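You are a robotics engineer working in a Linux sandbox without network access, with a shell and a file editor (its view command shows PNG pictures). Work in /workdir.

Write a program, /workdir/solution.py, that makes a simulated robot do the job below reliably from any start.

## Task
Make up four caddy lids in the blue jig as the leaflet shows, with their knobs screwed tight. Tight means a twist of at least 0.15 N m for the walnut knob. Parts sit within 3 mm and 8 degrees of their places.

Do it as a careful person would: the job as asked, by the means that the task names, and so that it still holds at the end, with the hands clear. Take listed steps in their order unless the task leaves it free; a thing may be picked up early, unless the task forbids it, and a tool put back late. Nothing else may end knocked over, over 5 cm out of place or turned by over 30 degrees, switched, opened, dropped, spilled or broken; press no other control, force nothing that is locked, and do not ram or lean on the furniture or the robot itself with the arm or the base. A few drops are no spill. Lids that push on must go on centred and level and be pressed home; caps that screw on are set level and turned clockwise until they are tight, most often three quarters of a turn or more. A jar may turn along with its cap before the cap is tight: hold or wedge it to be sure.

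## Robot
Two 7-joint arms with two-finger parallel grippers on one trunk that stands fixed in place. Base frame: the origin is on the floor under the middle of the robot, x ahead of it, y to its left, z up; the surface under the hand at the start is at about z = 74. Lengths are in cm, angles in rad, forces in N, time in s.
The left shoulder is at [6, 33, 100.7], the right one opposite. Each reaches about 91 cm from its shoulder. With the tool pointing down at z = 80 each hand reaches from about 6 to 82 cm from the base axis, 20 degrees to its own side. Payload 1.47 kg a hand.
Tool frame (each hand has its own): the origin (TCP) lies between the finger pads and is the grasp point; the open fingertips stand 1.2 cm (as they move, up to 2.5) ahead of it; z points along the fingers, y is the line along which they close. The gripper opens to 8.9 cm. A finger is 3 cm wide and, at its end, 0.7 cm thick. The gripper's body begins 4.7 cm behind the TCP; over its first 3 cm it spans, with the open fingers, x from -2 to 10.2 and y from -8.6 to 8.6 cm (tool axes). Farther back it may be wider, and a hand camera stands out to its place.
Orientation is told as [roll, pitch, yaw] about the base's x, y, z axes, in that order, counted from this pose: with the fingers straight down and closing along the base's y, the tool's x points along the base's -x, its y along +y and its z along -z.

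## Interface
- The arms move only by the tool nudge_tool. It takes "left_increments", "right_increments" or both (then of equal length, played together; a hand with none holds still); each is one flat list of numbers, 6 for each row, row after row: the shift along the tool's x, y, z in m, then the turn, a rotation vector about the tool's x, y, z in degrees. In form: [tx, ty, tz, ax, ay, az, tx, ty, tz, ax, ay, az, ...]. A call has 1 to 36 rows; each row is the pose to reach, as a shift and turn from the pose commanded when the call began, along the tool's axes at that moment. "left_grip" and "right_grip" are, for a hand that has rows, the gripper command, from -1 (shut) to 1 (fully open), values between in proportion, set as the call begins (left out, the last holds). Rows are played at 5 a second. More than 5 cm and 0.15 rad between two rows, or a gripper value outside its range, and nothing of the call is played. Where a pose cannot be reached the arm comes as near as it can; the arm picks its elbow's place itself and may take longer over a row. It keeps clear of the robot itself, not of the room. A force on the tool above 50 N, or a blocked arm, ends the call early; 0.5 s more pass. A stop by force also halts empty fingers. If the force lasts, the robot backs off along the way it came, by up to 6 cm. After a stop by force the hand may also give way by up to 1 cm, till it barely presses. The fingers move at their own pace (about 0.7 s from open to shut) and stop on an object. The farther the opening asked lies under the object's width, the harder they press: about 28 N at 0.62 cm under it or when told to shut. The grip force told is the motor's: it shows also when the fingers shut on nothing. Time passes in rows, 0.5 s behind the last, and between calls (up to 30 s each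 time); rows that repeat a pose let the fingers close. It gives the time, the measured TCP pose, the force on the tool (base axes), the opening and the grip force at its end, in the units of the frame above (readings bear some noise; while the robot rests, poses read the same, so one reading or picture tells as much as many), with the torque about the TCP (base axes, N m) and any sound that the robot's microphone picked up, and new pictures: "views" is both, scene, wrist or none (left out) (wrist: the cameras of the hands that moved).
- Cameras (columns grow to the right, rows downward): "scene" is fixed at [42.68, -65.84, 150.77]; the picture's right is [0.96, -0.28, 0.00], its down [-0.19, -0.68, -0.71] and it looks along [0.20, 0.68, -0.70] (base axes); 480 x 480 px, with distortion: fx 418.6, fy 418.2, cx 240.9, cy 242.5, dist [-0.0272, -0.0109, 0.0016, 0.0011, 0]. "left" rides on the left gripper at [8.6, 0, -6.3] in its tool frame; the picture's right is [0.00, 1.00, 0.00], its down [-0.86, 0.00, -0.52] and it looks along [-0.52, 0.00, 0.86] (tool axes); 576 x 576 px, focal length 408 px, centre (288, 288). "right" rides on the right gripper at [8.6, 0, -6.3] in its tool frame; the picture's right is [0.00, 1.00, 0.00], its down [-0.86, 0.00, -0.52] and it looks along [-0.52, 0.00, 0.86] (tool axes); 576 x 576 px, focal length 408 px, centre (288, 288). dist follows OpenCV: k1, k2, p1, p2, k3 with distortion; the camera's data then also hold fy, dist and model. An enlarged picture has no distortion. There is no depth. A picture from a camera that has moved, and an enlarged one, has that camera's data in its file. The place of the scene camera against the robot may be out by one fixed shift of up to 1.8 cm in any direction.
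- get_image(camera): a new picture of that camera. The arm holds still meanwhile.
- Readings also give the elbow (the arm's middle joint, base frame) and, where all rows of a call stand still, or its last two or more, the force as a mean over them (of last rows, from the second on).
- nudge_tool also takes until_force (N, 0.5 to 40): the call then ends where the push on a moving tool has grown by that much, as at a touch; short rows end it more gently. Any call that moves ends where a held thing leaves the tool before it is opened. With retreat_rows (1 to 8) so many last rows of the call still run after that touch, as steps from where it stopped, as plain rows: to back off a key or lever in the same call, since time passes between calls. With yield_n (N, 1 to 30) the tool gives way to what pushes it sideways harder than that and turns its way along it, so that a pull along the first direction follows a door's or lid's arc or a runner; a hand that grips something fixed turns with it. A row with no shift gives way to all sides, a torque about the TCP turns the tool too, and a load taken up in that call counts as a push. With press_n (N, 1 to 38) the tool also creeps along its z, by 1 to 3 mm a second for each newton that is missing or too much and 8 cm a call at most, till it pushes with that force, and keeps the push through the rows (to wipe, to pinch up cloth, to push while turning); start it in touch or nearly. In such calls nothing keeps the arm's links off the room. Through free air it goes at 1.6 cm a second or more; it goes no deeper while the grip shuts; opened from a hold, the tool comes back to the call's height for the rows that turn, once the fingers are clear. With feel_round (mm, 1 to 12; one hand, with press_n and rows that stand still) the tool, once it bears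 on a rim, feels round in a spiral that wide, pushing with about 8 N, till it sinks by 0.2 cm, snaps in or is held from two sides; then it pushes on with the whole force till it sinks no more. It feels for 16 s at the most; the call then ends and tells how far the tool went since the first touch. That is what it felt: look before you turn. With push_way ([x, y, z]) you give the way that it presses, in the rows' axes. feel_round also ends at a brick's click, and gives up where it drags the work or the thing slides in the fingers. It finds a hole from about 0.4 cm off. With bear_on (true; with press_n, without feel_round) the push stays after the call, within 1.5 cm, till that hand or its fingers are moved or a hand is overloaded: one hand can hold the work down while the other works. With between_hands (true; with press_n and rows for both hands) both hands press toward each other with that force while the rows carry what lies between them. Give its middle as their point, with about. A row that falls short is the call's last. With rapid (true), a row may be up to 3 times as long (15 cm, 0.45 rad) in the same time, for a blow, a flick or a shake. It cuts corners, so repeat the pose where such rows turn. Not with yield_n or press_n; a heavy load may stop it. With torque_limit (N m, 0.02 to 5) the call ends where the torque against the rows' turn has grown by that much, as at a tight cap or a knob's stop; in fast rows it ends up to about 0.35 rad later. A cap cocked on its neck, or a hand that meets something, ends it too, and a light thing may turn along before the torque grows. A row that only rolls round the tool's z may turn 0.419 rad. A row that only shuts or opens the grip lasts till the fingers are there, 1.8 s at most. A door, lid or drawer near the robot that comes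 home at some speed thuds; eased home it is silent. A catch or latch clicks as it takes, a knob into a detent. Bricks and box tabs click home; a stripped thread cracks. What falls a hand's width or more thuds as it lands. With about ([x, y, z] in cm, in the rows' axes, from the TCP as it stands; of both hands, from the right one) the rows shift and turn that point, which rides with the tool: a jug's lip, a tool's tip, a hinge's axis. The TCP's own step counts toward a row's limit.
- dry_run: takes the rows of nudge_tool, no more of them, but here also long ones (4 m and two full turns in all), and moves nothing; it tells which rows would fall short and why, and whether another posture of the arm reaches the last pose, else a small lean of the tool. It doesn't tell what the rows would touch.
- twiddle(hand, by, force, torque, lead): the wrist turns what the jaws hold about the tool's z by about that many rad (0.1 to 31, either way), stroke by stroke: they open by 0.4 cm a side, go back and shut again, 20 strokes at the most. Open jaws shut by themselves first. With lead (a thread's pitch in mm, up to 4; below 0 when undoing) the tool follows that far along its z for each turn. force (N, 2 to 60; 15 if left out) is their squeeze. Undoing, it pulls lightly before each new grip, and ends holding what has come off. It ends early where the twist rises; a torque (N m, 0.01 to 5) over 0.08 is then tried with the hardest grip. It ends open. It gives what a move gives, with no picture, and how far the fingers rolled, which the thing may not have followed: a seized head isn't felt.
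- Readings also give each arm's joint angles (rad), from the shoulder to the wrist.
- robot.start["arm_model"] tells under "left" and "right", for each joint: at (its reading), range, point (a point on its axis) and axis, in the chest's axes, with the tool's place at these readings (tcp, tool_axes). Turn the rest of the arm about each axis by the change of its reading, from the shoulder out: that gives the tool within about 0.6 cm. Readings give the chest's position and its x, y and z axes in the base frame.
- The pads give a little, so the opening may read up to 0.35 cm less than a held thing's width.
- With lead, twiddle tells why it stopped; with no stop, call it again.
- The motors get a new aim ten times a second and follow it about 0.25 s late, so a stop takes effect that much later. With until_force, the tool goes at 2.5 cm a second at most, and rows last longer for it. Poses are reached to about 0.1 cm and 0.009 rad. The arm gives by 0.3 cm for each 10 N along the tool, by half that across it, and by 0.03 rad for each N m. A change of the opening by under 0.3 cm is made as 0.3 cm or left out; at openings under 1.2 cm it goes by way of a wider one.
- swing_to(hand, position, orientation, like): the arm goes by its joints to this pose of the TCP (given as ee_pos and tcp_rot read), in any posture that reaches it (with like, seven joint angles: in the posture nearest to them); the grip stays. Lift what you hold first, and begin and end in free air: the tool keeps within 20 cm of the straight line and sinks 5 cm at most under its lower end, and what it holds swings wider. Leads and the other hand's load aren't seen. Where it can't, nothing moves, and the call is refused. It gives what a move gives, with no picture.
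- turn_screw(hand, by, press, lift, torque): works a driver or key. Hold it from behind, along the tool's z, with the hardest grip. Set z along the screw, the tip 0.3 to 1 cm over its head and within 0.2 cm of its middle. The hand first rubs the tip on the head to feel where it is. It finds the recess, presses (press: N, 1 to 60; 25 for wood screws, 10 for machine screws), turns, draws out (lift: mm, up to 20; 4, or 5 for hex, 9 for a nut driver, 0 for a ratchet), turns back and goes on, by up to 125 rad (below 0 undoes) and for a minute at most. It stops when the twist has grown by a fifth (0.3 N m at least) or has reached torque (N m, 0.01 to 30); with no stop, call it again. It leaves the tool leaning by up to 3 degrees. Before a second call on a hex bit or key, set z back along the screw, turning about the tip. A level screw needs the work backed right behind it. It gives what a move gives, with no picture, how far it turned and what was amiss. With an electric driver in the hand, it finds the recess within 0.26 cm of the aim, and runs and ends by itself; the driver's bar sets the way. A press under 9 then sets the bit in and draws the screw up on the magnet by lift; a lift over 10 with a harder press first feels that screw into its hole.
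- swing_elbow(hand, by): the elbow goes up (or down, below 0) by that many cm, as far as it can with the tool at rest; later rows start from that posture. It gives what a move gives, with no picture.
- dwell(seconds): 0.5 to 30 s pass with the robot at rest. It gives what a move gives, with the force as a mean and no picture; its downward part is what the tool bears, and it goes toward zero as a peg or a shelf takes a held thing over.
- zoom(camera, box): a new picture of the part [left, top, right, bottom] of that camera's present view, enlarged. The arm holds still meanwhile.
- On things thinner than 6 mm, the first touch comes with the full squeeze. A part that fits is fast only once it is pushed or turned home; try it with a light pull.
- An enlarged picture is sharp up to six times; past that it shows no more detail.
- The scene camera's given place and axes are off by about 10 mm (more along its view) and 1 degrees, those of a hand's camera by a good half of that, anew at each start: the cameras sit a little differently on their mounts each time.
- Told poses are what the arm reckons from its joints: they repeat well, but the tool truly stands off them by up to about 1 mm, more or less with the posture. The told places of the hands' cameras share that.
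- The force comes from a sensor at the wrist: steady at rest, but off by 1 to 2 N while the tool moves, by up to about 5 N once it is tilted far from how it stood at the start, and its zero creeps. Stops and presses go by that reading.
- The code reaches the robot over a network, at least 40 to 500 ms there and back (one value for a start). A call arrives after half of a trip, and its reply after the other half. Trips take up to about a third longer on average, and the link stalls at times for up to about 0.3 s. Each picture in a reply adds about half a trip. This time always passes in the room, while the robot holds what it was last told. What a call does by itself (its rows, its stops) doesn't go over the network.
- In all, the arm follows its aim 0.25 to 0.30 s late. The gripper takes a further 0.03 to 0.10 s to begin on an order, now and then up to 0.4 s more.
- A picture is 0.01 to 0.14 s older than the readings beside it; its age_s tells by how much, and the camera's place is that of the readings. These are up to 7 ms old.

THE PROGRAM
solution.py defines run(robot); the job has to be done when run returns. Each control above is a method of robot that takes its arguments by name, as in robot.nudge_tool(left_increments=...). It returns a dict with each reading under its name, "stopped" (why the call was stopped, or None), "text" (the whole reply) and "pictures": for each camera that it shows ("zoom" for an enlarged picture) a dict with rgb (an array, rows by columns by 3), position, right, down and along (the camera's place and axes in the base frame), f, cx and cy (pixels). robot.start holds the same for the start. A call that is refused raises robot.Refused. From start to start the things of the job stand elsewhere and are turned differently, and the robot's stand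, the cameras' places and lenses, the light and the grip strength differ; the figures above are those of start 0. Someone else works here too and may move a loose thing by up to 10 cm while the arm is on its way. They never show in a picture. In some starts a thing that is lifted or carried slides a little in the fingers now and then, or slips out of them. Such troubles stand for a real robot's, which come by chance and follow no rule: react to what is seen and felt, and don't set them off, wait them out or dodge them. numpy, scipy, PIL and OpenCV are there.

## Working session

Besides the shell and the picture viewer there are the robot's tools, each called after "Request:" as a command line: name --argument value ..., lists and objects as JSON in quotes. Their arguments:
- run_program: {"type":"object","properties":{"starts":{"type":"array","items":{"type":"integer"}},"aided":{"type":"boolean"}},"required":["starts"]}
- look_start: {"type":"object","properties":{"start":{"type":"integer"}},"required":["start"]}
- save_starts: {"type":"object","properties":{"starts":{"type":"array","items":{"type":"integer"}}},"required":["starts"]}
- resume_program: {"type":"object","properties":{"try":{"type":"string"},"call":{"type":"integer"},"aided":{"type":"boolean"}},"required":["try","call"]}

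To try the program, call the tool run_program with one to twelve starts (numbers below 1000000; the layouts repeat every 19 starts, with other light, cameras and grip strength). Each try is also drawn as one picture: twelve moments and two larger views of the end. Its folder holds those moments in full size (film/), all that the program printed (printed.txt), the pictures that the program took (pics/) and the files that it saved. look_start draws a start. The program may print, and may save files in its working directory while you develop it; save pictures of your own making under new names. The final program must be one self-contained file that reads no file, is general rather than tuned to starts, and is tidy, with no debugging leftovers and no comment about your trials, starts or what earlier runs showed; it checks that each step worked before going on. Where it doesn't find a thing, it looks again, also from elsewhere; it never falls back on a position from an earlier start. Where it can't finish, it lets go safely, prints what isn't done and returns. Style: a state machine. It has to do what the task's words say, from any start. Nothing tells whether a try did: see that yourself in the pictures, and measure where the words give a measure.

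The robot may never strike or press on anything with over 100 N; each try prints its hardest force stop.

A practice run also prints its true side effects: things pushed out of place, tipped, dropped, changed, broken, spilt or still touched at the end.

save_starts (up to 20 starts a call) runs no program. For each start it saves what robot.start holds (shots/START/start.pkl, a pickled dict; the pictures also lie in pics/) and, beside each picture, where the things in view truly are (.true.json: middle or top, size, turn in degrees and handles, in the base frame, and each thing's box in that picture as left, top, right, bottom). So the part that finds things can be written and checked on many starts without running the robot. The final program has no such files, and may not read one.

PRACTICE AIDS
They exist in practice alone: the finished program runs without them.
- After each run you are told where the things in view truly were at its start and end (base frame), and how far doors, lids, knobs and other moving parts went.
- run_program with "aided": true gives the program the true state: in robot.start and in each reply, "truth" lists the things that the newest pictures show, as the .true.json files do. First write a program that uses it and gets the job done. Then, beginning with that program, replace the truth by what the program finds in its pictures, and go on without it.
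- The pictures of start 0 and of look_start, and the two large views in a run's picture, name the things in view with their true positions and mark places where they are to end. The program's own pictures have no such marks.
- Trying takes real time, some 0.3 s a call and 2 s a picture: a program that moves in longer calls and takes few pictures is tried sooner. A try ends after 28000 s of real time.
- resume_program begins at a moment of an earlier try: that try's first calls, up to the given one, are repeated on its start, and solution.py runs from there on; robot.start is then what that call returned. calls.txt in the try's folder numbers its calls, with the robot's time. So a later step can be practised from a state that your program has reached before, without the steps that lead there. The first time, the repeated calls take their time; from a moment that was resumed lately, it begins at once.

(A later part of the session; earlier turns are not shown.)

View /workdir/tmp/a.png

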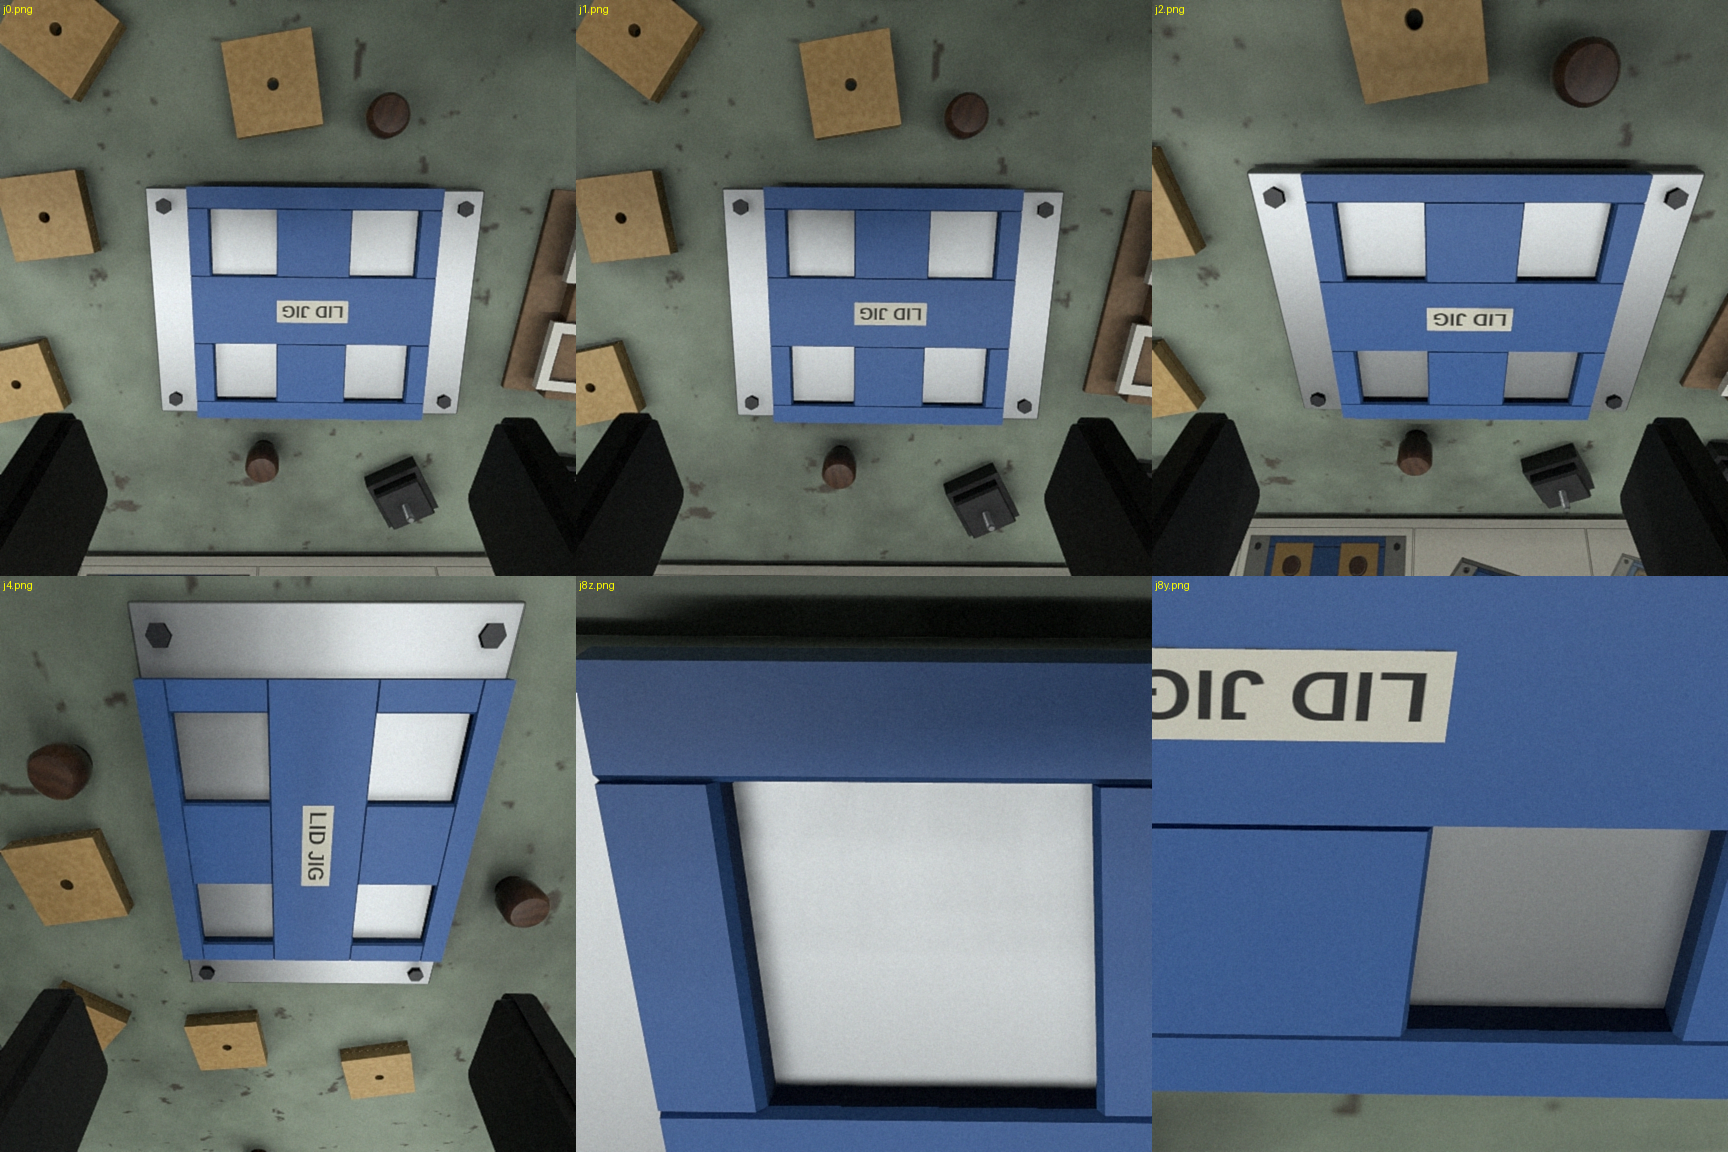

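View /workdir/tmp/b.png

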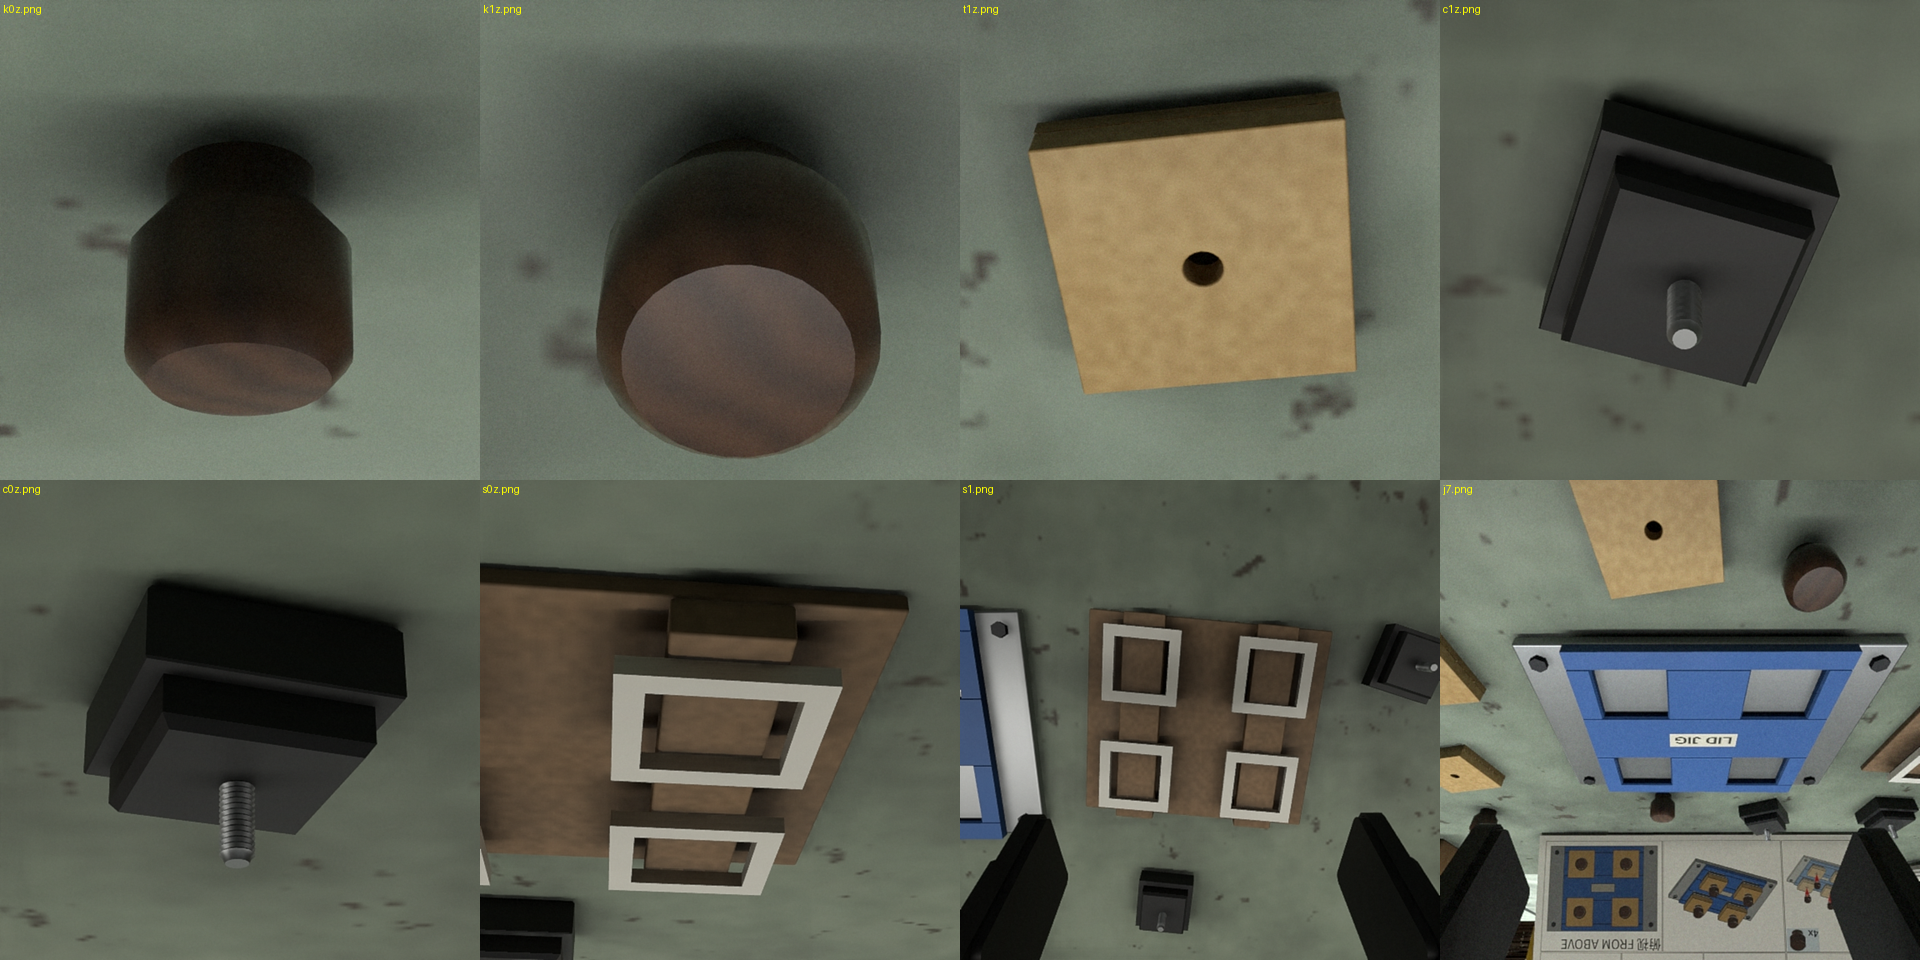

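```bash
cd /workdir; head -9 runs/003_start4/printed.txt; python3 - <<'E'
import pickle,numpy as np,glob
from scipy.spatial.transform import Rotation as Rot
np.set_printoptions(precision=4,suppress=True,linewidth=200)
R0=np.diag([-1.,1,-1])
print('start: cam in model-tool frame')
for i in range(8):
    s=pickle.load(open(f'shots/{i}/start.pkl','rb'))
    for h in ['left','right']:
        m=s['arm_model'][h]; C=np.array(s['chest axes']);cp=np.array(s['chest position'])
        p=np.array(m['tcp'])+[0,0,100.7]; R=np.array(m['tool_axes']).T
        c=s['pictures'][h]
        Rr=Rot.from_euler('xyz',s[h+'_tcp_rot']).as_matrix()@R0
        print(i,h[0],R.T@(c['position']-p),R.T@c['right'],R.T@c['along'],c['f'],'read',np.array(s[h+'_ee_pos'])-p,Rot.from_matrix(Rr@R.T).as_rotvec(),cp)
for n in ['j0','j1','j2','j3','j4','j5','j6','j7','j8','j8z','j8y']:
    c=pickle.load(open(f'runs/003_start4/{n}.pkl','rb'));p,R=c['pose']
    print(n,R.T@(c['position']-p),R.T@c['right'],R.T@c['along'],c['f'],c['cx'],c['cy'])
names={}
for f in glob.glob('runs/003_start4/*.pkl'):
    for t in pickle.load(open(f,'rb'))['truth']: names[t['name']]=t
for t in names.values(): print(t)
E
sed -n '/fall short/p' runs/003_start4/printed.txt | head -1 | cut -c1-300
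```

```text
time_s: 0.0
left_ee_pos: [49.58, 33.78, 97.99]
left_tcp_rot: [0.002, 0.0, -0.003]
left_force: [0.0, 0.0, 0.0]
left_moment: [0.0, 0.0, 0.0]
left_width: 8.88
left_grip_force: 0.1
left_joint angles: [-1.543, 0.815, 1.878, 2.075, -0.777, 1.433, -2.546]
left_elbow: [11.59, 53.11, 122.0]
start: cam in model-tool frame
0 l [ 8.6564  0.0119 -6.3713] [-0.0006  1.     -0.0026] [-0.5164  0.002   0.8564] 407.7 read [ 0.   -0.01  0.  ] [-0.0007  0.001   0.0003] [  0.02  -0.   100.69]
0 r [ 8.5883 -0.0552 -6.2989] [-0.0005  1.     -0.0027] [-0.5159  0.0021  0.8566] 407.7 read [-0.02  0.   -0.02] [-0.0003  0.0007  0.0005] [  0.02  -0.   100.69]
1 l [ 8.64   0.023 -6.36 ] [-0.0001  1.      0.0003] [-0.5169 -0.0003  0.8561] 407.7 read [-0.01 -0.02  0.  ] [ 0.0002  0.     -0.0005] [  0.01   0.01 100.73]
1 r [ 8.6105 -0.0595 -6.2868] [0.0002 1.     0.0002] [-0.5169 -0.0001  0.8561] 407.7 read [-0.01 -0.03  0.01] [ 0.0004 -0.0009 -0.0009] [  0.01   0.01 100.73]
2 l [ 8.6251  0.0549 -6.3731] [0.     1.     0.0001] [-0.5173 -0.      0.8559] 407.7 read [0.   0.01 0.  ] [-0.0001 -0.0008 -0.0005] [ -0.     0.01 100.7 ]
2 r [ 8.6249 -0.0586 -6.2669] [-0.0003  1.      0.    ] [-0.5172 -0.0002  0.8558] 407.7 read [ 0.   -0.01  0.01] [-0.0007  0.0008 -0.0005] [ -0.     0.01 100.7 ]
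3 l [ 8.6006 -0.0332 -6.3791] [0.002  1.     0.0003] [-0.5171  0.0007  0.856 ] 407.7 read [ 0.    0.01 -0.  ] [-0.0007 -0.0001 -0.0011] [ -0.02  -0.01 100.7 ]
3 r [ 8.6025  0.0538 -6.2766] [0.0019 1.     0.    ] [-0.5171  0.001   0.8559] 407.7 read [0.01 0.   0.02] [-0.0002 -0.0004 -0.0003] [ -0.02  -0.01 100.7 ]
4 l [ 8.6737 -0.0435 -6.3749] [ 0.0007  1.     -0.    ] [-0.5167  0.0004  0.8561] 407.7 read [ 0.   -0.03 -0.01] [-0.0001 -0.0006  0.0001] [ -0.01   0.03 100.71]
4 r [ 8.57    0.0138 -6.27  ] [0.0008 1.     0.    ] [-0.5168  0.0004  0.8561] 407.7 read [-0.02 -0.01 -0.02] [0.0003 0.     0.0005] [ -0.01   0.03 100.71]
5 l [ 8.6403 -0.038  -6.3569] [-0.0012  1.     -0.0004] [-0.5175 -0.0003  0.8557] 407.7 read [ 0.   -0.01 -0.01] [ 0.0002  0.0001 -0.0006] [  0.    -0.01 100.68]
5 r [ 8.5857  0.0213 -6.2923] [-0.0008  1.     -0.0002] [-0.5171 -0.0001  0.8559] 407.7 read [ 0.01  0.   -0.01] [0.0007 0.0011 0.0005] [  0.    -0.01 100.68]
6 l [ 8.6424 -0.0589 -6.3603] [-0.0003  1.      0.0007] [-0.5181 -0.0007  0.8553] 407.7 read [ 0.02  0.   -0.02] [-0.0006 -0.0008 -0.    ] [ -0.01   0.01 100.71]
6 r [ 8.5757 -0.0003 -6.2723] [-0.0002  1.      0.0008] [-0.5183 -0.0006  0.8552] 407.7 read [ 0.01  0.   -0.01] [-0.0005  0.0011  0.0004] [ -0.01   0.01 100.71]
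7 l [ 8.5613 -0.0189 -6.3783] [-0.0001  1.      0.0003] [-0.517  -0.0002  0.856 ] 407.7 read [ 0.01 -0.02 -0.01] [-0.0008 -0.0002 -0.0007] [ -0.    -0.01 100.68]
7 r [ 8.6594 -0.0014 -6.2809] [0.0001 1.     0.0003] [-0.5168 -0.0002  0.8562] 407.7 read [-0.01  0.02 -0.  ] [ 0.0005  0.0001 -0.0002] [ -0.    -0.01 100.68]
j0 [ 8.5655  0.0205 -6.2886] [0.0021 1.     0.0012] [-0.517 -0.     0.856] 407.7 288.0 288.0
j1 [ 8.5682  0.0198 -6.2732] [ 0.0013  1.     -0.0004] [-0.5177  0.001   0.8556] 407.7 288.0 288.0
j2 [ 8.5654  0.0444 -6.2858] [-0.0002  1.      0.0007] [-0.5166 -0.0008  0.8561] 407.7 288.0 288.0
j3 [ 8.602   0.0621 -6.257 ] [-0.0011  1.     -0.0004] [-0.5158 -0.0002  0.8567] 407.7 288.0 288.0
j4 [ 8.63    0.0782 -6.24  ] [-0.0018  1.      0.0007] [-0.5183 -0.0016  0.8552] 407.7 288.0 288.0
j5 [ 8.6417  0.0414 -6.2599] [0.001  1.     0.0021] [-0.5176 -0.0013  0.8556] 407.7 288.0 288.0
j6 [ 8.6234 -0.0325 -6.2514] [ 0.0001  1.     -0.0009] [-0.5165  0.0008  0.8564] 407.7 288.0 288.0
j7 [ 8.6392  0.0522 -6.3047] [ 0.0018  1.     -0.0015] [-0.516   0.0022  0.8565] 407.7 288.0 288.0
j8 [ 8.5726  0.0385 -6.2931] [0.0002 1.     0.001 ] [-0.5166 -0.0008  0.8562] 407.7 288.0 288.0
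j8z [ 8.5726  0.0485 -6.3032] [0.0002 1.     0.0009] [-0.5168 -0.0006  0.8561] 1467.7 568.8 568.8
j8y [ 8.5726  0.0585 -6.3032] [0.0002 1.     0.0008] [-0.5168 -0.0006  0.8561] 1467.7 -7.2 -7.2
{'name': 'lid core', 'centre': [53.4, 44.4, 75.8], 'size': [4.4, 4.4, 3.7], 'yaw': 162.0, 'tilt': 0, 'foot_top_z': [74.0, 77.7]}
{'name': 'lid seal', 'centre': [61.2, 25.1, 75.7], 'size': [5.1, 5.1, 0.5], 'yaw': -96.0, 'tilt': 0, 'foot_top_z': [75.5, 76.0]}
{'name': 'bamboo top', 'centre': [64.1, -16.1, 74.6], 'size': [5.6, 5.6, 1.2], 'yaw': 103.0, 'tilt': 0, 'foot_top_z': [74.0, 75.2]}
{'name': 'walnut knob', 'centre': [53.3, -32.0, 75.3], 'size': [2.6, 2.6, 2.6], 'yaw': -83.0, 'tilt': 0, 'foot_top_z': [74.0, 76.6]}
{'stopped': None, 'text': 'left hand would fall short: row 3 (row 3: the arm is stretched; short by 7.9 cm and 0.087 rad; no clear posture reaches the last pose from here; it does with the tool turned by [0.0, -0.524, 0.0] rad about the base axes)', 'left hand would fall short': 'row 3 (row 3: the a
```

```bash
cd /workdir; cat > dev/geo.py <<'E'
import pickle,numpy as np,cv2
from scipy.spatial.transform import Rotation as Rot
from scipy.optimize import least_squares
from scipy import ndimage as ndi
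np.set_printoptions(precision=3,suppress=True,linewidth=200)
def cam(c,fix):
    A=np.array([c['right'],c['down'],c['along']]).T
    return c['position']+A@fix[:3],A@Rot.from_rotvec(fix[3:6]).as_matrix()
def proj(c,fix,P):
    p,A=cam(c,fix);q=(np.asarray(P)-p)@A
    s=1+(fix[6] if len(fix)>6 else 0)
    return q[...,:2]/q[...,2:]*c['f']*s+[c['cx']-.5,c['cy']-.5]
def back(c,fix,uv,z):
    p,A=cam(c,fix);uv=np.asarray(uv,float)
    d=np.concatenate([(uv-[c['cx']-.5,c['cy']-.5])/c['f'],np.ones(uv.shape[:-1]+(1,))],-1)@A.T
    return p+d*((z-p[2])/d[...,2:])
def prof(img,uv,n,rng):
    t=np.arange(-rng,rng+.01,.5)
    X=(uv[:,None]+t[None,:,None]*n[:,None]).astype(np.float32)
    return t,cv2.remap(img,X[...,0],X[...,1],cv2.INTER_CUBIC,borderMode=cv2.BORDER_REPLICATE)
E
cat > dev/fitjig.py <<'E'
from geo import *
names=['j0','j1','j2','j3','j4','j5','j6','j7','j8','j8z','j8y']
C=[pickle.load(open(f'../runs/003_start4/{n}.pkl','rb')) for n in names]
keys='x y yaw zt zf ax ay px py ph ch cz lx ly zl'.split()
g0=np.array([57.5,5.3,0,75.4,74.7,8.6,8.6,4.75,4.75,2.25,.15,.15,.85,2.6,0.02])
def model(g):
    x,y,yaw,zt,zf,ax,ay,px,py,ph,ch,cz,lx,ly,zl=g
    out=[]  # (profile pts 3x3, tangent, outward normal (from blue to other), kind)
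    def side(cx,cy,hx,hy,sgn,profile,kind,n=7):
        for k in range(4):
            nn=np.array([[1,0],[0,1],[-1,0],[0,-1]][k]);tt=np.array([-nn[1],nn[0]])
            h=hx if k%2==0 else hy; l=hy if k%2==0 else hx
            for s in np.linspace(-.72,.72,n):
                out.append(([[*(np.array([cx,cy])+nn*(h+o)+tt*l*s),z] for o,z in profile],[*tt,0],[*(nn*sgn),0],kind))
    for a in(-1,1):
        for b in(-1,1): side(a*px,b*py,ph,ph,-1,[(ch,zt),(0,zt-cz),(0,zf)],0)
    side(0,0,ax,ay,1,[(-ch,zt),(0,zt-cz),(0,zf)],1,15)
    side(0,0,lx,ly,-1,[(0,zt+zl)]*3,2)
    R=Rot.from_euler('z',yaw).as_matrix()
    return np.array([o[0] for o in out])@R.T+[x,y,0],np.array([o[1] for o in out])@R.T,np.array([o[2] for o in out])@R.T,np.array([o[3] for o in out])
# init
pts=[]
for c in C[:9]:
    im=cv2.GaussianBlur(c['rgb'].astype(np.float32),(0,0),1)
    m=((im[...,2]-im[...,0])/(im[...,2]+im[...,0]+10)>.2)
    l,n=ndi.label(m);m=l==np.argmax(np.bincount(l.ravel())[1:])+1
    h=ndi.binary_fill_holes(m)&~m;l,n=ndi.label(h);sz=np.bincount(l.ravel())[1:];ids=np.argsort(-sz)[:5]+1
    pts.append(np.array(ndi.center_of_mass(h,l,ids))[:,::-1])
def r0(v):
    r=[]
    for c,p in zip(C,pts):
        P=back(c,v[:6],p,75.2)[:,:2];P0=back(c,np.zeros(6),p,75.2)[:,:2];s=np.round((P0-P0.mean(0))/4.75)
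        r+=list((P-v[6:8]-(s*v[9:11])@Rot.from_euler('z',v[8]).as_matrix()[:2,:2].T).ravel())
    return np.r_[r,v[:3]*.1,v[3:6]*5]
v=least_squares(r0,np.r_[np.zeros(6),57,5,0,4.75,4.75]).x;print(v,np.std(r0(v)))
fix=np.r_[v[:6],0];g=g0.copy();g[:3]=v[6:9];g[7:9]=v[9:11]
for rng in [10,5,3,2,2]:
    P,T,N,K=model(g);obs=[]
    for c in C:
        z=c['f']/408
        uv=proj(c,fix,P);t=proj(c,fix,P[:,1]+T*.1)-uv[:,1];t/=np.linalg.norm(t,axis=1)[:,None]
        n=np.c_[-t[:,1],t[:,0]];n*=np.sign(((proj(c,fix,P[:,1]+N*.1)-uv[:,1])*n).sum(1))[:,None]
        j=np.argmax((uv*n[:,None]).sum(2),1);u=uv[np.arange(len(j)),j]
        tt,pr=prof(c['rgb'][...,0].astype(np.float32),u,n,round(rng*z)+1)
        gr=ndi.gaussian_filter1d(pr,1.2,axis=1,order=1)
        k=np.clip(gr.argmax(1),1,len(tt)-2);i=np.arange(len(k));a,b,cc=gr[i,k-1],gr[i,k],gr[i,k+1]
        off=tt[k]+.5*np.clip((a-cc)/(2*(a-2*b+cc)-1e-9),-1,1)
        ok=(b>3)&(u>6).all(1)&(u<570).all(1)
        obs.append((i[ok],j[ok],(u+off[:,None]*n)[ok],n[ok],z))
    def res(v,split=False):
        P=model(v[7:])[0]
        r=[((proj(c,v[:7],P[i,j])-u)*n).sum(1)/z**.5 for c,(i,j,u,n,z) in zip(C,obs)]
        if split: return r
        return np.concatenate(r+[(v[7+10:7+12]-.15)*3,[(v[-1]-.02)*100]])
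    v=least_squares(res,np.r_[fix,g],loss='soft_l1',f_scale=.5,x_scale='jac',max_nfev=15).x;fix=v[:7];g=v[7:]
    print(fix[:3],np.degrees(fix[3:6]),fix[6],dict(zip(keys,np.round(g,3).tolist())),np.array([np.median(abs(r)) for r in res(v,1)]))
np.save('fix_r4.npy',fix)
E
cd dev; time python3 fitjig.py
```

```text
[ 0.011 -0.039  2.199  0.011 -0.007 -0.004 57.996  5.923 -0.003  4.607  4.597] 0.10774789445920388
[-0.012 -0.321  1.57 ] [ 0.271 -0.345 -0.681] -0.013837509271159346 {'x': 58.021, 'y': 5.998, 'yaw': 0.005, 'zt': 75.489, 'zf': 74.763, 'ax': 8.971, 'ay': 8.584, 'px': 4.812, 'py': 4.822, 'ph': 2.271, 'ch': 0.486, 'cz': 0.162, 'lx': 0.807, 'ly': 2.519, 'zl': 0.002} [0.264 0.237 0.205 0.222 0.465 0.24  0.59  0.317 0.188 0.888 0.267]
[-0.009 -0.381  1.496] [ 0.145 -0.358 -0.653] -0.0139559048149629 {'x': 58.021, 'y': 6.001, 'yaw': 0.004, 'zt': 75.47, 'zf': 74.769, 'ax': 9.041, 'ay': 8.613, 'px': 4.831, 'py': 4.837, 'ph': 2.276, 'ch': 0.15, 'cz': 0.157, 'lx': 0.817, 'ly': 2.532, 'zl': 0.02} [0.268 0.171 0.183 0.227 0.463 0.218 0.602 0.28  0.209 0.698 0.31 ]
[-0.004 -0.335  1.475] [ 0.228 -0.369 -0.657] -0.009086142459576764 {'x': 58.017, 'y': 5.992, 'yaw': 0.004, 'zt': 75.485, 'zf': 74.77, 'ax': 9.034, 'ay': 8.559, 'px': 4.805, 'py': 4.815, 'ph': 2.273, 'ch': 0.437, 'cz': 0.121, 'lx': 0.813, 'ly': 2.521, 'zl': 0.021} [0.223 0.153 0.201 0.186 0.434 0.178 0.423 0.214 0.16  0.632 0.267]
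[ 0.006 -0.346  1.459] [ 0.209 -0.379 -0.622] -0.0037134487143508144 {'x': 58.017, 'y': 5.988, 'yaw': 0.004, 'zt': 75.471, 'zf': 74.753, 'ax': 9.024, 'ay': 8.523, 'px': 4.786, 'py': 4.795, 'ph': 2.266, 'ch': 0.15, 'cz': 0.121, 'lx': 0.809, 'ly': 2.51, 'zl': 0.02} [0.191 0.173 0.21  0.177 0.37  0.166 0.355 0.198 0.14  0.585 0.315]
[ 0.004 -0.338  1.442] [ 0.224 -0.375 -0.639] -0.003786199805526554 {'x': 58.018, 'y': 5.99, 'yaw': 0.004, 'zt': 75.472, 'zf': 74.75, 'ax': 9.035, 'ay': 8.526, 'px': 4.789, 'py': 4.799, 'ph': 2.269, 'ch': 0.218, 'cz': 0.112, 'lx': 0.81, 'ly': 2.512, 'zl': 0.021} [0.182 0.164 0.207 0.176 0.351 0.154 0.354 0.221 0.147 0.615 0.35 ]
real	0m4.963s
user	0m8.411s
sys	0m0.162s
```

```bash
cd /workdir/dev; cat > fitjig2.py <<'E'
exec(open('fitjig.py').read().split('# init')[0])
g=np.array([58.018,5.99,.004,75.47,74.78,9.03,8.52,4.8,4.8,2.27,.15,.15,.81,2.51,.02])
F=[np.load('fix_r4.npy')[:6] for c in C]
def measure(c,fix,g,rng):
    P,T,N,K=model(g);z=c['f']/408
    uv=proj(c,fix,P);t=proj(c,fix,P[:,1]+T*.1)-uv[:,1];t/=np.linalg.norm(t,axis=1)[:,None]
    n=np.c_[-t[:,1],t[:,0]];n*=np.sign(((proj(c,fix,P[:,1]+N*.1)-uv[:,1])*n).sum(1))[:,None]
    j=np.argmax((uv*n[:,None]).sum(2),1);u=uv[np.arange(len(j)),j]
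    tt,pr=prof(c['rgb'][...,0].astype(np.float32),u,n,round(rng*z)+1)
    gr=ndi.gaussian_filter1d(pr,1.2,axis=1,order=1)
    k=np.clip(gr.argmax(1),1,len(tt)-2);i=np.arange(len(k));a,b,cc=gr[i,k-1],gr[i,k],gr[i,k+1]
    off=tt[k]+.5*np.clip((a-cc)/(2*(a-2*b+cc)-1e-9),-1,1)
    ok=(b>5)&(u>6).all(1)&(u<570).all(1)&~((K==1)&(abs(N[:,0])>.5))
    return (i[ok],j[ok],(u+off[:,None]*n)[ok],n[ok],z)
for rng in [3,2,2]:
    obs=[measure(c,f,g,rng) for c,f in zip(C,F)]
    free=[4,6,8,9,11,12,13,14]
    def res(v,split=False):
        gg=g.copy();gg[free]=v[:len(free)];P=model(gg)[0];FF=v[len(free):].reshape(-1,6)
        r=[((proj(c,f,P[i,j])-u)*n).sum(1) for c,f,(i,j,u,n,z) in zip(C,list(FF)+[FF[8]]*2,obs)]
        return r if split else np.concatenate(r)
    v=least_squares(res,np.r_[g[free],np.ravel(F[:9])],loss='soft_l1',f_scale=.3,x_scale='jac',max_nfev=30).x
    g[free]=v[:len(free)];F=list(v[len(free):].reshape(-1,6));F+=[F[8]]*2
    print(dict(zip(keys,np.round(g,3).tolist())),np.array([np.median(abs(r)) for r in res(v,1)]))
print(np.array(F)*[1,1,1,57.3,57.3,57.3])
K=model(g)[3]
for r,o in zip(res(v,1),obs): print([(k,j,round(float(np.median(r[(K[o[0]]==k)&(o[1]==j)])),2)) for k in range(3) for j in range(3) if ((K[o[0]]==k)&(o[1]==j)).any()])
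for mode in ['told','toolpos','tool']:
    CC=[]
    for c in C:
        c=dict(c);p,R=c['pose']
        if mode!='told': c['position']=p+R@[8.6,0,-6.3]
        if mode=='tool': c['right']=R[:,1];c['along']=R@[-.517,0,.856];c['down']=R@[-.856,0,-.517]
        CC.append(c)
    def res2(v,split=False):
        gg=g.copy();gg[:3]=v[6:9];gg[3:5]+=v[9];P=model(gg)[0]
        r=[((proj(c,v[:6],P[i,j])-u)*n).sum(1) for c,(i,j,u,n,z) in zip(CC[:9],obs)]
        return r if split else np.concatenate(r)
    v2=least_squares(res2,np.r_[F[0],g[:3],0],loss='soft_l1',x_scale='jac').x
    print(mode,v2*[1,1,1,57.3,57.3,57.3,1,1,1,1],np.array([np.median(abs(r)) for r in res2(v2,1)]))
E
OMP_NUM_THREADS=1 python3 fitjig2.py
```

```text
{'x': 58.018, 'y': 5.99, 'yaw': 0.004, 'zt': 75.47, 'zf': 74.777, 'ax': 9.03, 'ay': 8.534, 'px': 4.8, 'py': 4.801, 'ph': 2.266, 'ch': 0.15, 'cz': 0.111, 'lx': 0.809, 'ly': 2.514, 'zl': 0.04} [0.113 0.12  0.114 0.192 0.167 0.106 0.191 0.131 0.139 0.555 0.189]
{'x': 58.018, 'y': 5.99, 'yaw': 0.004, 'zt': 75.47, 'zf': 74.776, 'ax': 9.03, 'ay': 8.534, 'px': 4.8, 'py': 4.801, 'ph': 2.266, 'ch': 0.15, 'cz': 0.113, 'lx': 0.81, 'ly': 2.514, 'zl': 0.038} [0.119 0.105 0.108 0.179 0.167 0.106 0.179 0.121 0.128 0.571 0.216]
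{'x': 58.018, 'y': 5.99, 'yaw': 0.004, 'zt': 75.47, 'zf': 74.775, 'ax': 9.03, 'ay': 8.534, 'px': 4.8, 'py': 4.801, 'ph': 2.266, 'ch': 0.15, 'cz': 0.113, 'lx': 0.81, 'ly': 2.514, 'zl': 0.037} [0.114 0.104 0.108 0.186 0.171 0.104 0.178 0.127 0.122 0.563 0.219]
[[ 0.081 -0.361  1.342  0.191 -0.494 -0.658]
 [ 0.058 -0.365  1.302  0.139 -0.482 -0.649]
 [ 0.027 -0.426  1.356 -0.03  -0.406 -0.624]
 [-0.08  -0.311  1.301  0.256 -0.184 -0.6  ]
 [ 0.013 -0.347  1.297  0.183 -0.457 -0.697]
 [ 0.073 -0.404  1.346  0.058 -0.489 -0.649]
 [ 0.072 -0.364  1.321  0.223 -0.53  -0.691]
 [-0.018 -0.421  1.352  0.004 -0.357 -0.573]
 [ 0.021 -0.468  1.348 -0.145 -0.411 -0.621]
 [ 0.021 -0.468  1.348 -0.145 -0.411 -0.621]
 [ 0.021 -0.468  1.348 -0.145 -0.411 -0.621]]
[(0, 1, 0.02), (0, 2, 0.12), (1, 1, 0.11), (2, 0, 0.06)]
[(0, 1, 0.01), (0, 2, 0.12), (1, 1, 0.12), (2, 0, 0.03)]
[(0, 1, 0.02), (0, 2, 0.04), (1, 1, 0.01), (2, 0, 0.07)]
[(0, 1, 0.25), (0, 2, 0.1), (1, 1, 0.04), (2, 0, 0.04)]
[(0, 1, 0.07), (0, 2, -0.02), (1, 1, -0.4), (1, 2, 0.75), (2, 0, -0.0)]
[(0, 1, -0.05), (0, 2, 0.02), (1, 1, 0.03), (2, 0, -0.02)]
[(0, 1, 0.2), (0, 2, 0.09), (1, 1, 0.03), (2, 0, 0.06)]
[(0, 0, -0.0), (0, 1, -0.04), (0, 2, -0.04), (1, 1, -0.15), (2, 0, -0.01)]
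[(0, 1, 0.04), (0, 2, 0.14), (1, 1, -0.36), (2, 0, 0.03)]
[(0, 1, -0.26), (0, 2, -2.45), (1, 1, -0.43)]
[(0, 1, -0.12), (0, 2, -0.33), (2, 0, -0.15)]
told [-0.01  -0.391  1.343  0.108 -0.332 -0.729 58.017  5.998  0.006 -0.013] [0.193 0.116 0.231 0.185 0.4   0.167 0.319 0.204 0.178]
toolpos [ 0.054 -0.382  1.303  0.184 -0.456 -0.367 57.974  5.971 -0.001  0.034] [0.165 0.116 0.524 0.201 0.304 0.146 0.982 0.286 0.268]
tool [-0.015 -0.348  1.283  0.179 -0.296 -0.46  58.001  5.97   0.001  0.079] [0.158 0.342 0.319 0.332 0.519 0.239 1.092 0.5   0.28 ]
```

```bash
cd /workdir/dev; cat > fitparts.py <<'E'
from geo import *
L=lambda n:pickle.load(open(f'../runs/003_start4/{n}.pkl','rb'))
def fit(views,keys,g0):
    def res(v):
        g=dict(zip(keys,v));r=[]
        for k,(c,fix,pose,pts) in enumerate(views):
            d=v[len(keys)+6*k:len(keys)+6*k+6]
            R=Rot.from_euler('z',pose[2]).as_matrix()
            for e,uv in pts:
                P=Rot.from_rotvec(d[3:]).apply(R@np.array(eval(e,{},g),float))+[pose[0],pose[1],74]+d[:3]
                r+=list(proj(c,fix,P)-np.array(uv)*1.2)
            r+=list(d[3:5]*100)
        return np.array(r)
    v=least_squares(res,np.r_[g0,np.zeros(6*len(views))]).x
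    print(dict(zip(keys,np.round(v,3).tolist())),v[len(keys):],np.abs(res(v)).max())
Z=np.zeros(6);ps=(53.4,44.4,np.radians(-18))
fit([(L('c0z'),Z,ps,[('-2.2,-2.2,h0',(148,108)),('-2.2,2.2,h0',(403,151)),('-2.2,-2.2,h1',(146,177)),('-2.2,2.2,h1',(407,217)),('2.2,-2.2,h1',(84,292)),('-s,-s,h1',(164,194)),('-s,s,h1',(374,226)),('-s,-s,h2',(161,236)),('-s,s,h2',(376,263)),('-t,-t,h3',(167,249)),('-t,t,h3',(364,278)),('t,t,h3',(296,353)),('t,-t,h3',(119,331)),('0,0,h4',(237,383))]),
 (L('c1z'),Z,ps,[('-2.2,-2.2,h1',(162,128)),('-2.2,2.2,h1',(399,197)),('2.2,-2.2,h1',(99,327)),('2.2,2.2,h1',(316,383)),('-s,-s,h1',(177,155)),('-s,s,h1',(372,210)),('-t,-t,h3',(180,189)),('-t,t,h3',(366,240)),('t,t,h3',(305,385)),('t,-t,h3',(130,341)),('0,0,h4',(244.5,339))])],
 'h0 h1 h2 h3 h4 s t'.split(),[.1,1.2,1.8,2,3.7,1.8,1.7])
fit([(L('s0z'),Z,(54.2,34.9,np.radians(-6)),[('-2.55,-2.55,2',(134,193)),('-2.55,2.55,2',(362,207)),('2.55,2.55,2',(322,309)),('2.55,-2.55,2',(131,300)),('-2.55,-2.55,2-h',(135,175)),('-2.55,2.55,2-h',(360,189)),('-s,-s,2',(165,213)),('-s,s,2',(324,222)),('s,s,2',(301,297)),('s,-s,2',(158,289))])],['h','s'],[.5,1.85])
fix=np.array([-0.01,-0.391,1.343,*np.radians([0.108,-0.332,-0.729])])
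fit([(L('t1z'),fix,(51.6,-12.3,np.radians(7)),[('-2.8,-2.8,1.2',(69,151)),('-2.8,2.8,1.2',(385,119)),('2.8,2.8,1.2',(396,372)),('2.8,-2.8,1.2',(125,393)),('-2.8,-2.8,1.2-h',(77,124)),('-2.8,2.8,1.2-h',(378,92)),('0,-r,1.2',(222.5,270)),('0,r,1.2',(264,267))])],['h','r'],[1.2,.35])
c=L('k0z');p,A=cam(c,fix)
top=back(c,fix,np.array([239,379])*1.2,76.6);print(top,back(L('k1z'),fix,np.array([258,360])*1.2,76.6))
for uv in [(147,379),(331,379),(125,352),(353,352),(130,245),(351,245),(167,198),(314,198),(167,166),(313,166)]:
    d=A@np.r_[(np.array(uv)*1.2-[c['cx'],c['cy']])/c['f'],1];P=p+d*(53.3-p[0])/d[0];print(P-[53.3,top[1],74])
E
OMP_NUM_THREADS=1 python3 fitparts.py
cat > kin.py <<'E'
import pickle,numpy as np
np.set_printoptions(precision=2,suppress=True,linewidth=200)
for i in range(19):
    s=pickle.load(open(f'../shots/{i}/start.pkl','rb'))
    print(i,*[(np.array(s[h+'_ee_pos']),np.array(s[h+'_tcp_rot'])[2].round(2).item(),np.array(s['arm_model'][h]['at'])) for h in ['left','right']][:2] and [x for h in ['left','right'] for x in (np.array(s[h+'_ee_pos']).round(0),np.array(s['arm_model'][h]['at']).round(1))])
E
python3 kin.py
```

```text
{'h0': 37.185, 'h1': 38.453, 'h2': 39.18, 'h3': 39.367, 'h4': 40.769, 's': 1.797, 't': 1.661} [  0.082   0.002 -36.525  -0.001   0.002   0.007   0.375   0.229 -36.684   0.004   0.001   0.004] 3.389188180072722
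{'h': 0.495, 's': 1.845} [ 0.208  0.04   0.566  0.002 -0.014  0.008] 1.42095150090665
{'h': 1.156, 'r': 0.396} [ 0.049  0.018 -0.142  0.002  0.005  0.006] 1.5174448317091986
[ 53.169 -31.998  76.6  ] [ 53.25  -32.056  76.6  ]
[ 0.    -1.043  2.549]
[0.    1.032 2.528]
[ 0.    -1.304  2.218]
[0.    1.285 2.192]
[ 0.    -1.297  0.85 ]
[0.    1.284 0.824]
[ 0.    -0.882  0.22 ]
[0.    0.856 0.203]
[ 0.    -0.894 -0.215]
[ 0.     0.847 -0.233]
0 [49. 40. 98.] [ 1.5 -0.8 -1.3  2.1 -0.8  1.4 -2.7] [ 46.   1. 102.] [ 0.5  0.2  0.2  1.7 -0.   1.3 -2.4]
1 [ 41.  21. 104.] [ 0.7 -0.4 -0.3  2.2 -0.1  1.3 -2.7] [ 44. -16. 107.] [ 1.5 -0.4 -0.9  2.  -0.3  1.4 -2.4]
2 [ 41.  21. 105.] [ 0.7 -0.4 -0.3  2.2 -0.1  1.4 -2.7] [ 45. -12. 102.] [ 0.7 -0.1 -0.2  2.  -0.   1.3 -2.6]
3 [ 45.  32. 100.] [-1.  -0.5  0.9  2.2  0.4  1.3  2.8] [ 39.  -4. 105.] [ 0.7 -0.1  0.1  1.9  0.   1.3 -2.4]
4 [50. 34. 98.] [-1.5  0.8  1.9  2.1 -0.8  1.4 -2.5] [ 39.  -4. 109.] [ 0.7 -0.1  0.1  1.8  0.   1.4 -2.4]
5 [ 37.  13. 109.] [ 1.1 -0.4 -0.4  2.1 -0.2  1.5 -2.4] [ 37. -12. 107.] [ 0.8 -0.3 -0.2  2.1 -0.1  1.4 -2.5]
6 [ 40.  48. 109.] [-0.7 -0.4  0.2  2.1  0.1  1.5  2.6] [ 46.  -5. 104.] [ 0.5  0.   0.1  1.8 -0.   1.3 -2.5]
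7 [60. 22. 98.] [-0.5  0.4  0.8  1.6 -0.3  1.2 -2.8] [ 40. -23. 109.] [ 1.4 -0.6 -0.8  2.1 -0.4  1.6 -2.4]
8 [ 38.  26. 108.] [ 0.6 -0.5 -0.3  2.2 -0.1  1.5 -2.8] [ 44. -13. 104.] [ 0.8 -0.2 -0.3  2.  -0.   1.3 -2.6]
9 [ 42.  18. 103.] [ 0.7 -0.3 -0.3  2.2 -0.1  1.3 -2.7] [ 37. -13. 108.] [ 1.  -0.4 -0.4  2.1 -0.2  1.5 -2.4]
10 [49. 20. 99.] [ 1.8 -0.4 -1.3  2.  -0.4  1.2 -2.5] [ 42. -19. 109.] [ 1.4 -0.5 -0.8  2.  -0.4  1.5 -2.4]
11 [ 44.  16. 106.] [ 0.7 -0.2 -0.2  2.  -0.1  1.4 -2.7] [ 37. -13. 109.] [ 1.  -0.4 -0.4  2.1 -0.1  1.5 -2.4]
12 [ 39.   5. 109.] [ 0.7 -0.1  0.   1.9  0.   1.4 -2.4] [ 42. -33. 101.] [-1.  -0.6  0.8  2.3  0.5  1.4  2.7]
13 [ 55.  32. 100.] [ 1.8 -0.8 -1.4  1.9 -0.7  1.5 -2.6] [ 44. -14. 101.] [ 1.  -0.2 -0.5  2.1 -0.1  1.2 -2.6]
14 [ 43.  17. 102.] [ 0.7 -0.3 -0.3  2.2 -0.1  1.2 -2.7] [ 44. -16. 102.] [ 1.5 -0.4 -0.9  2.1 -0.3  1.3 -2.5]
15 [ 46.  36. 102.] [ 1.1 -0.5 -1.   2.2 -0.5  1.3 -2.8] [ 39.  -4. 108.] [ 0.6 -0.1  0.1  1.9  0.   1.4 -2.4]
16 [ 48.  40. 103.] [-0.7 -0.2  0.5  2.1  0.1  1.3  2.9] [46. -1. 99.] [ 0.4  0.1  0.2  1.8 -0.   1.2 -2.5]
17 [ 46.  44. 100.] [-1.1 -0.3  0.8  2.1  0.2  1.2  2.7] [ 39.  -3. 106.] [ 0.7 -0.1  0.1  1.9  0.   1.4 -2.4]
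18 [ 42.  19. 104.] [ 0.7 -0.3 -0.3  2.2 -0.1  1.3 -2.7] [ 44. -16. 104.] [ 1.5 -0.4 -0.9  2.  -0.3  1.4 -2.5]
```

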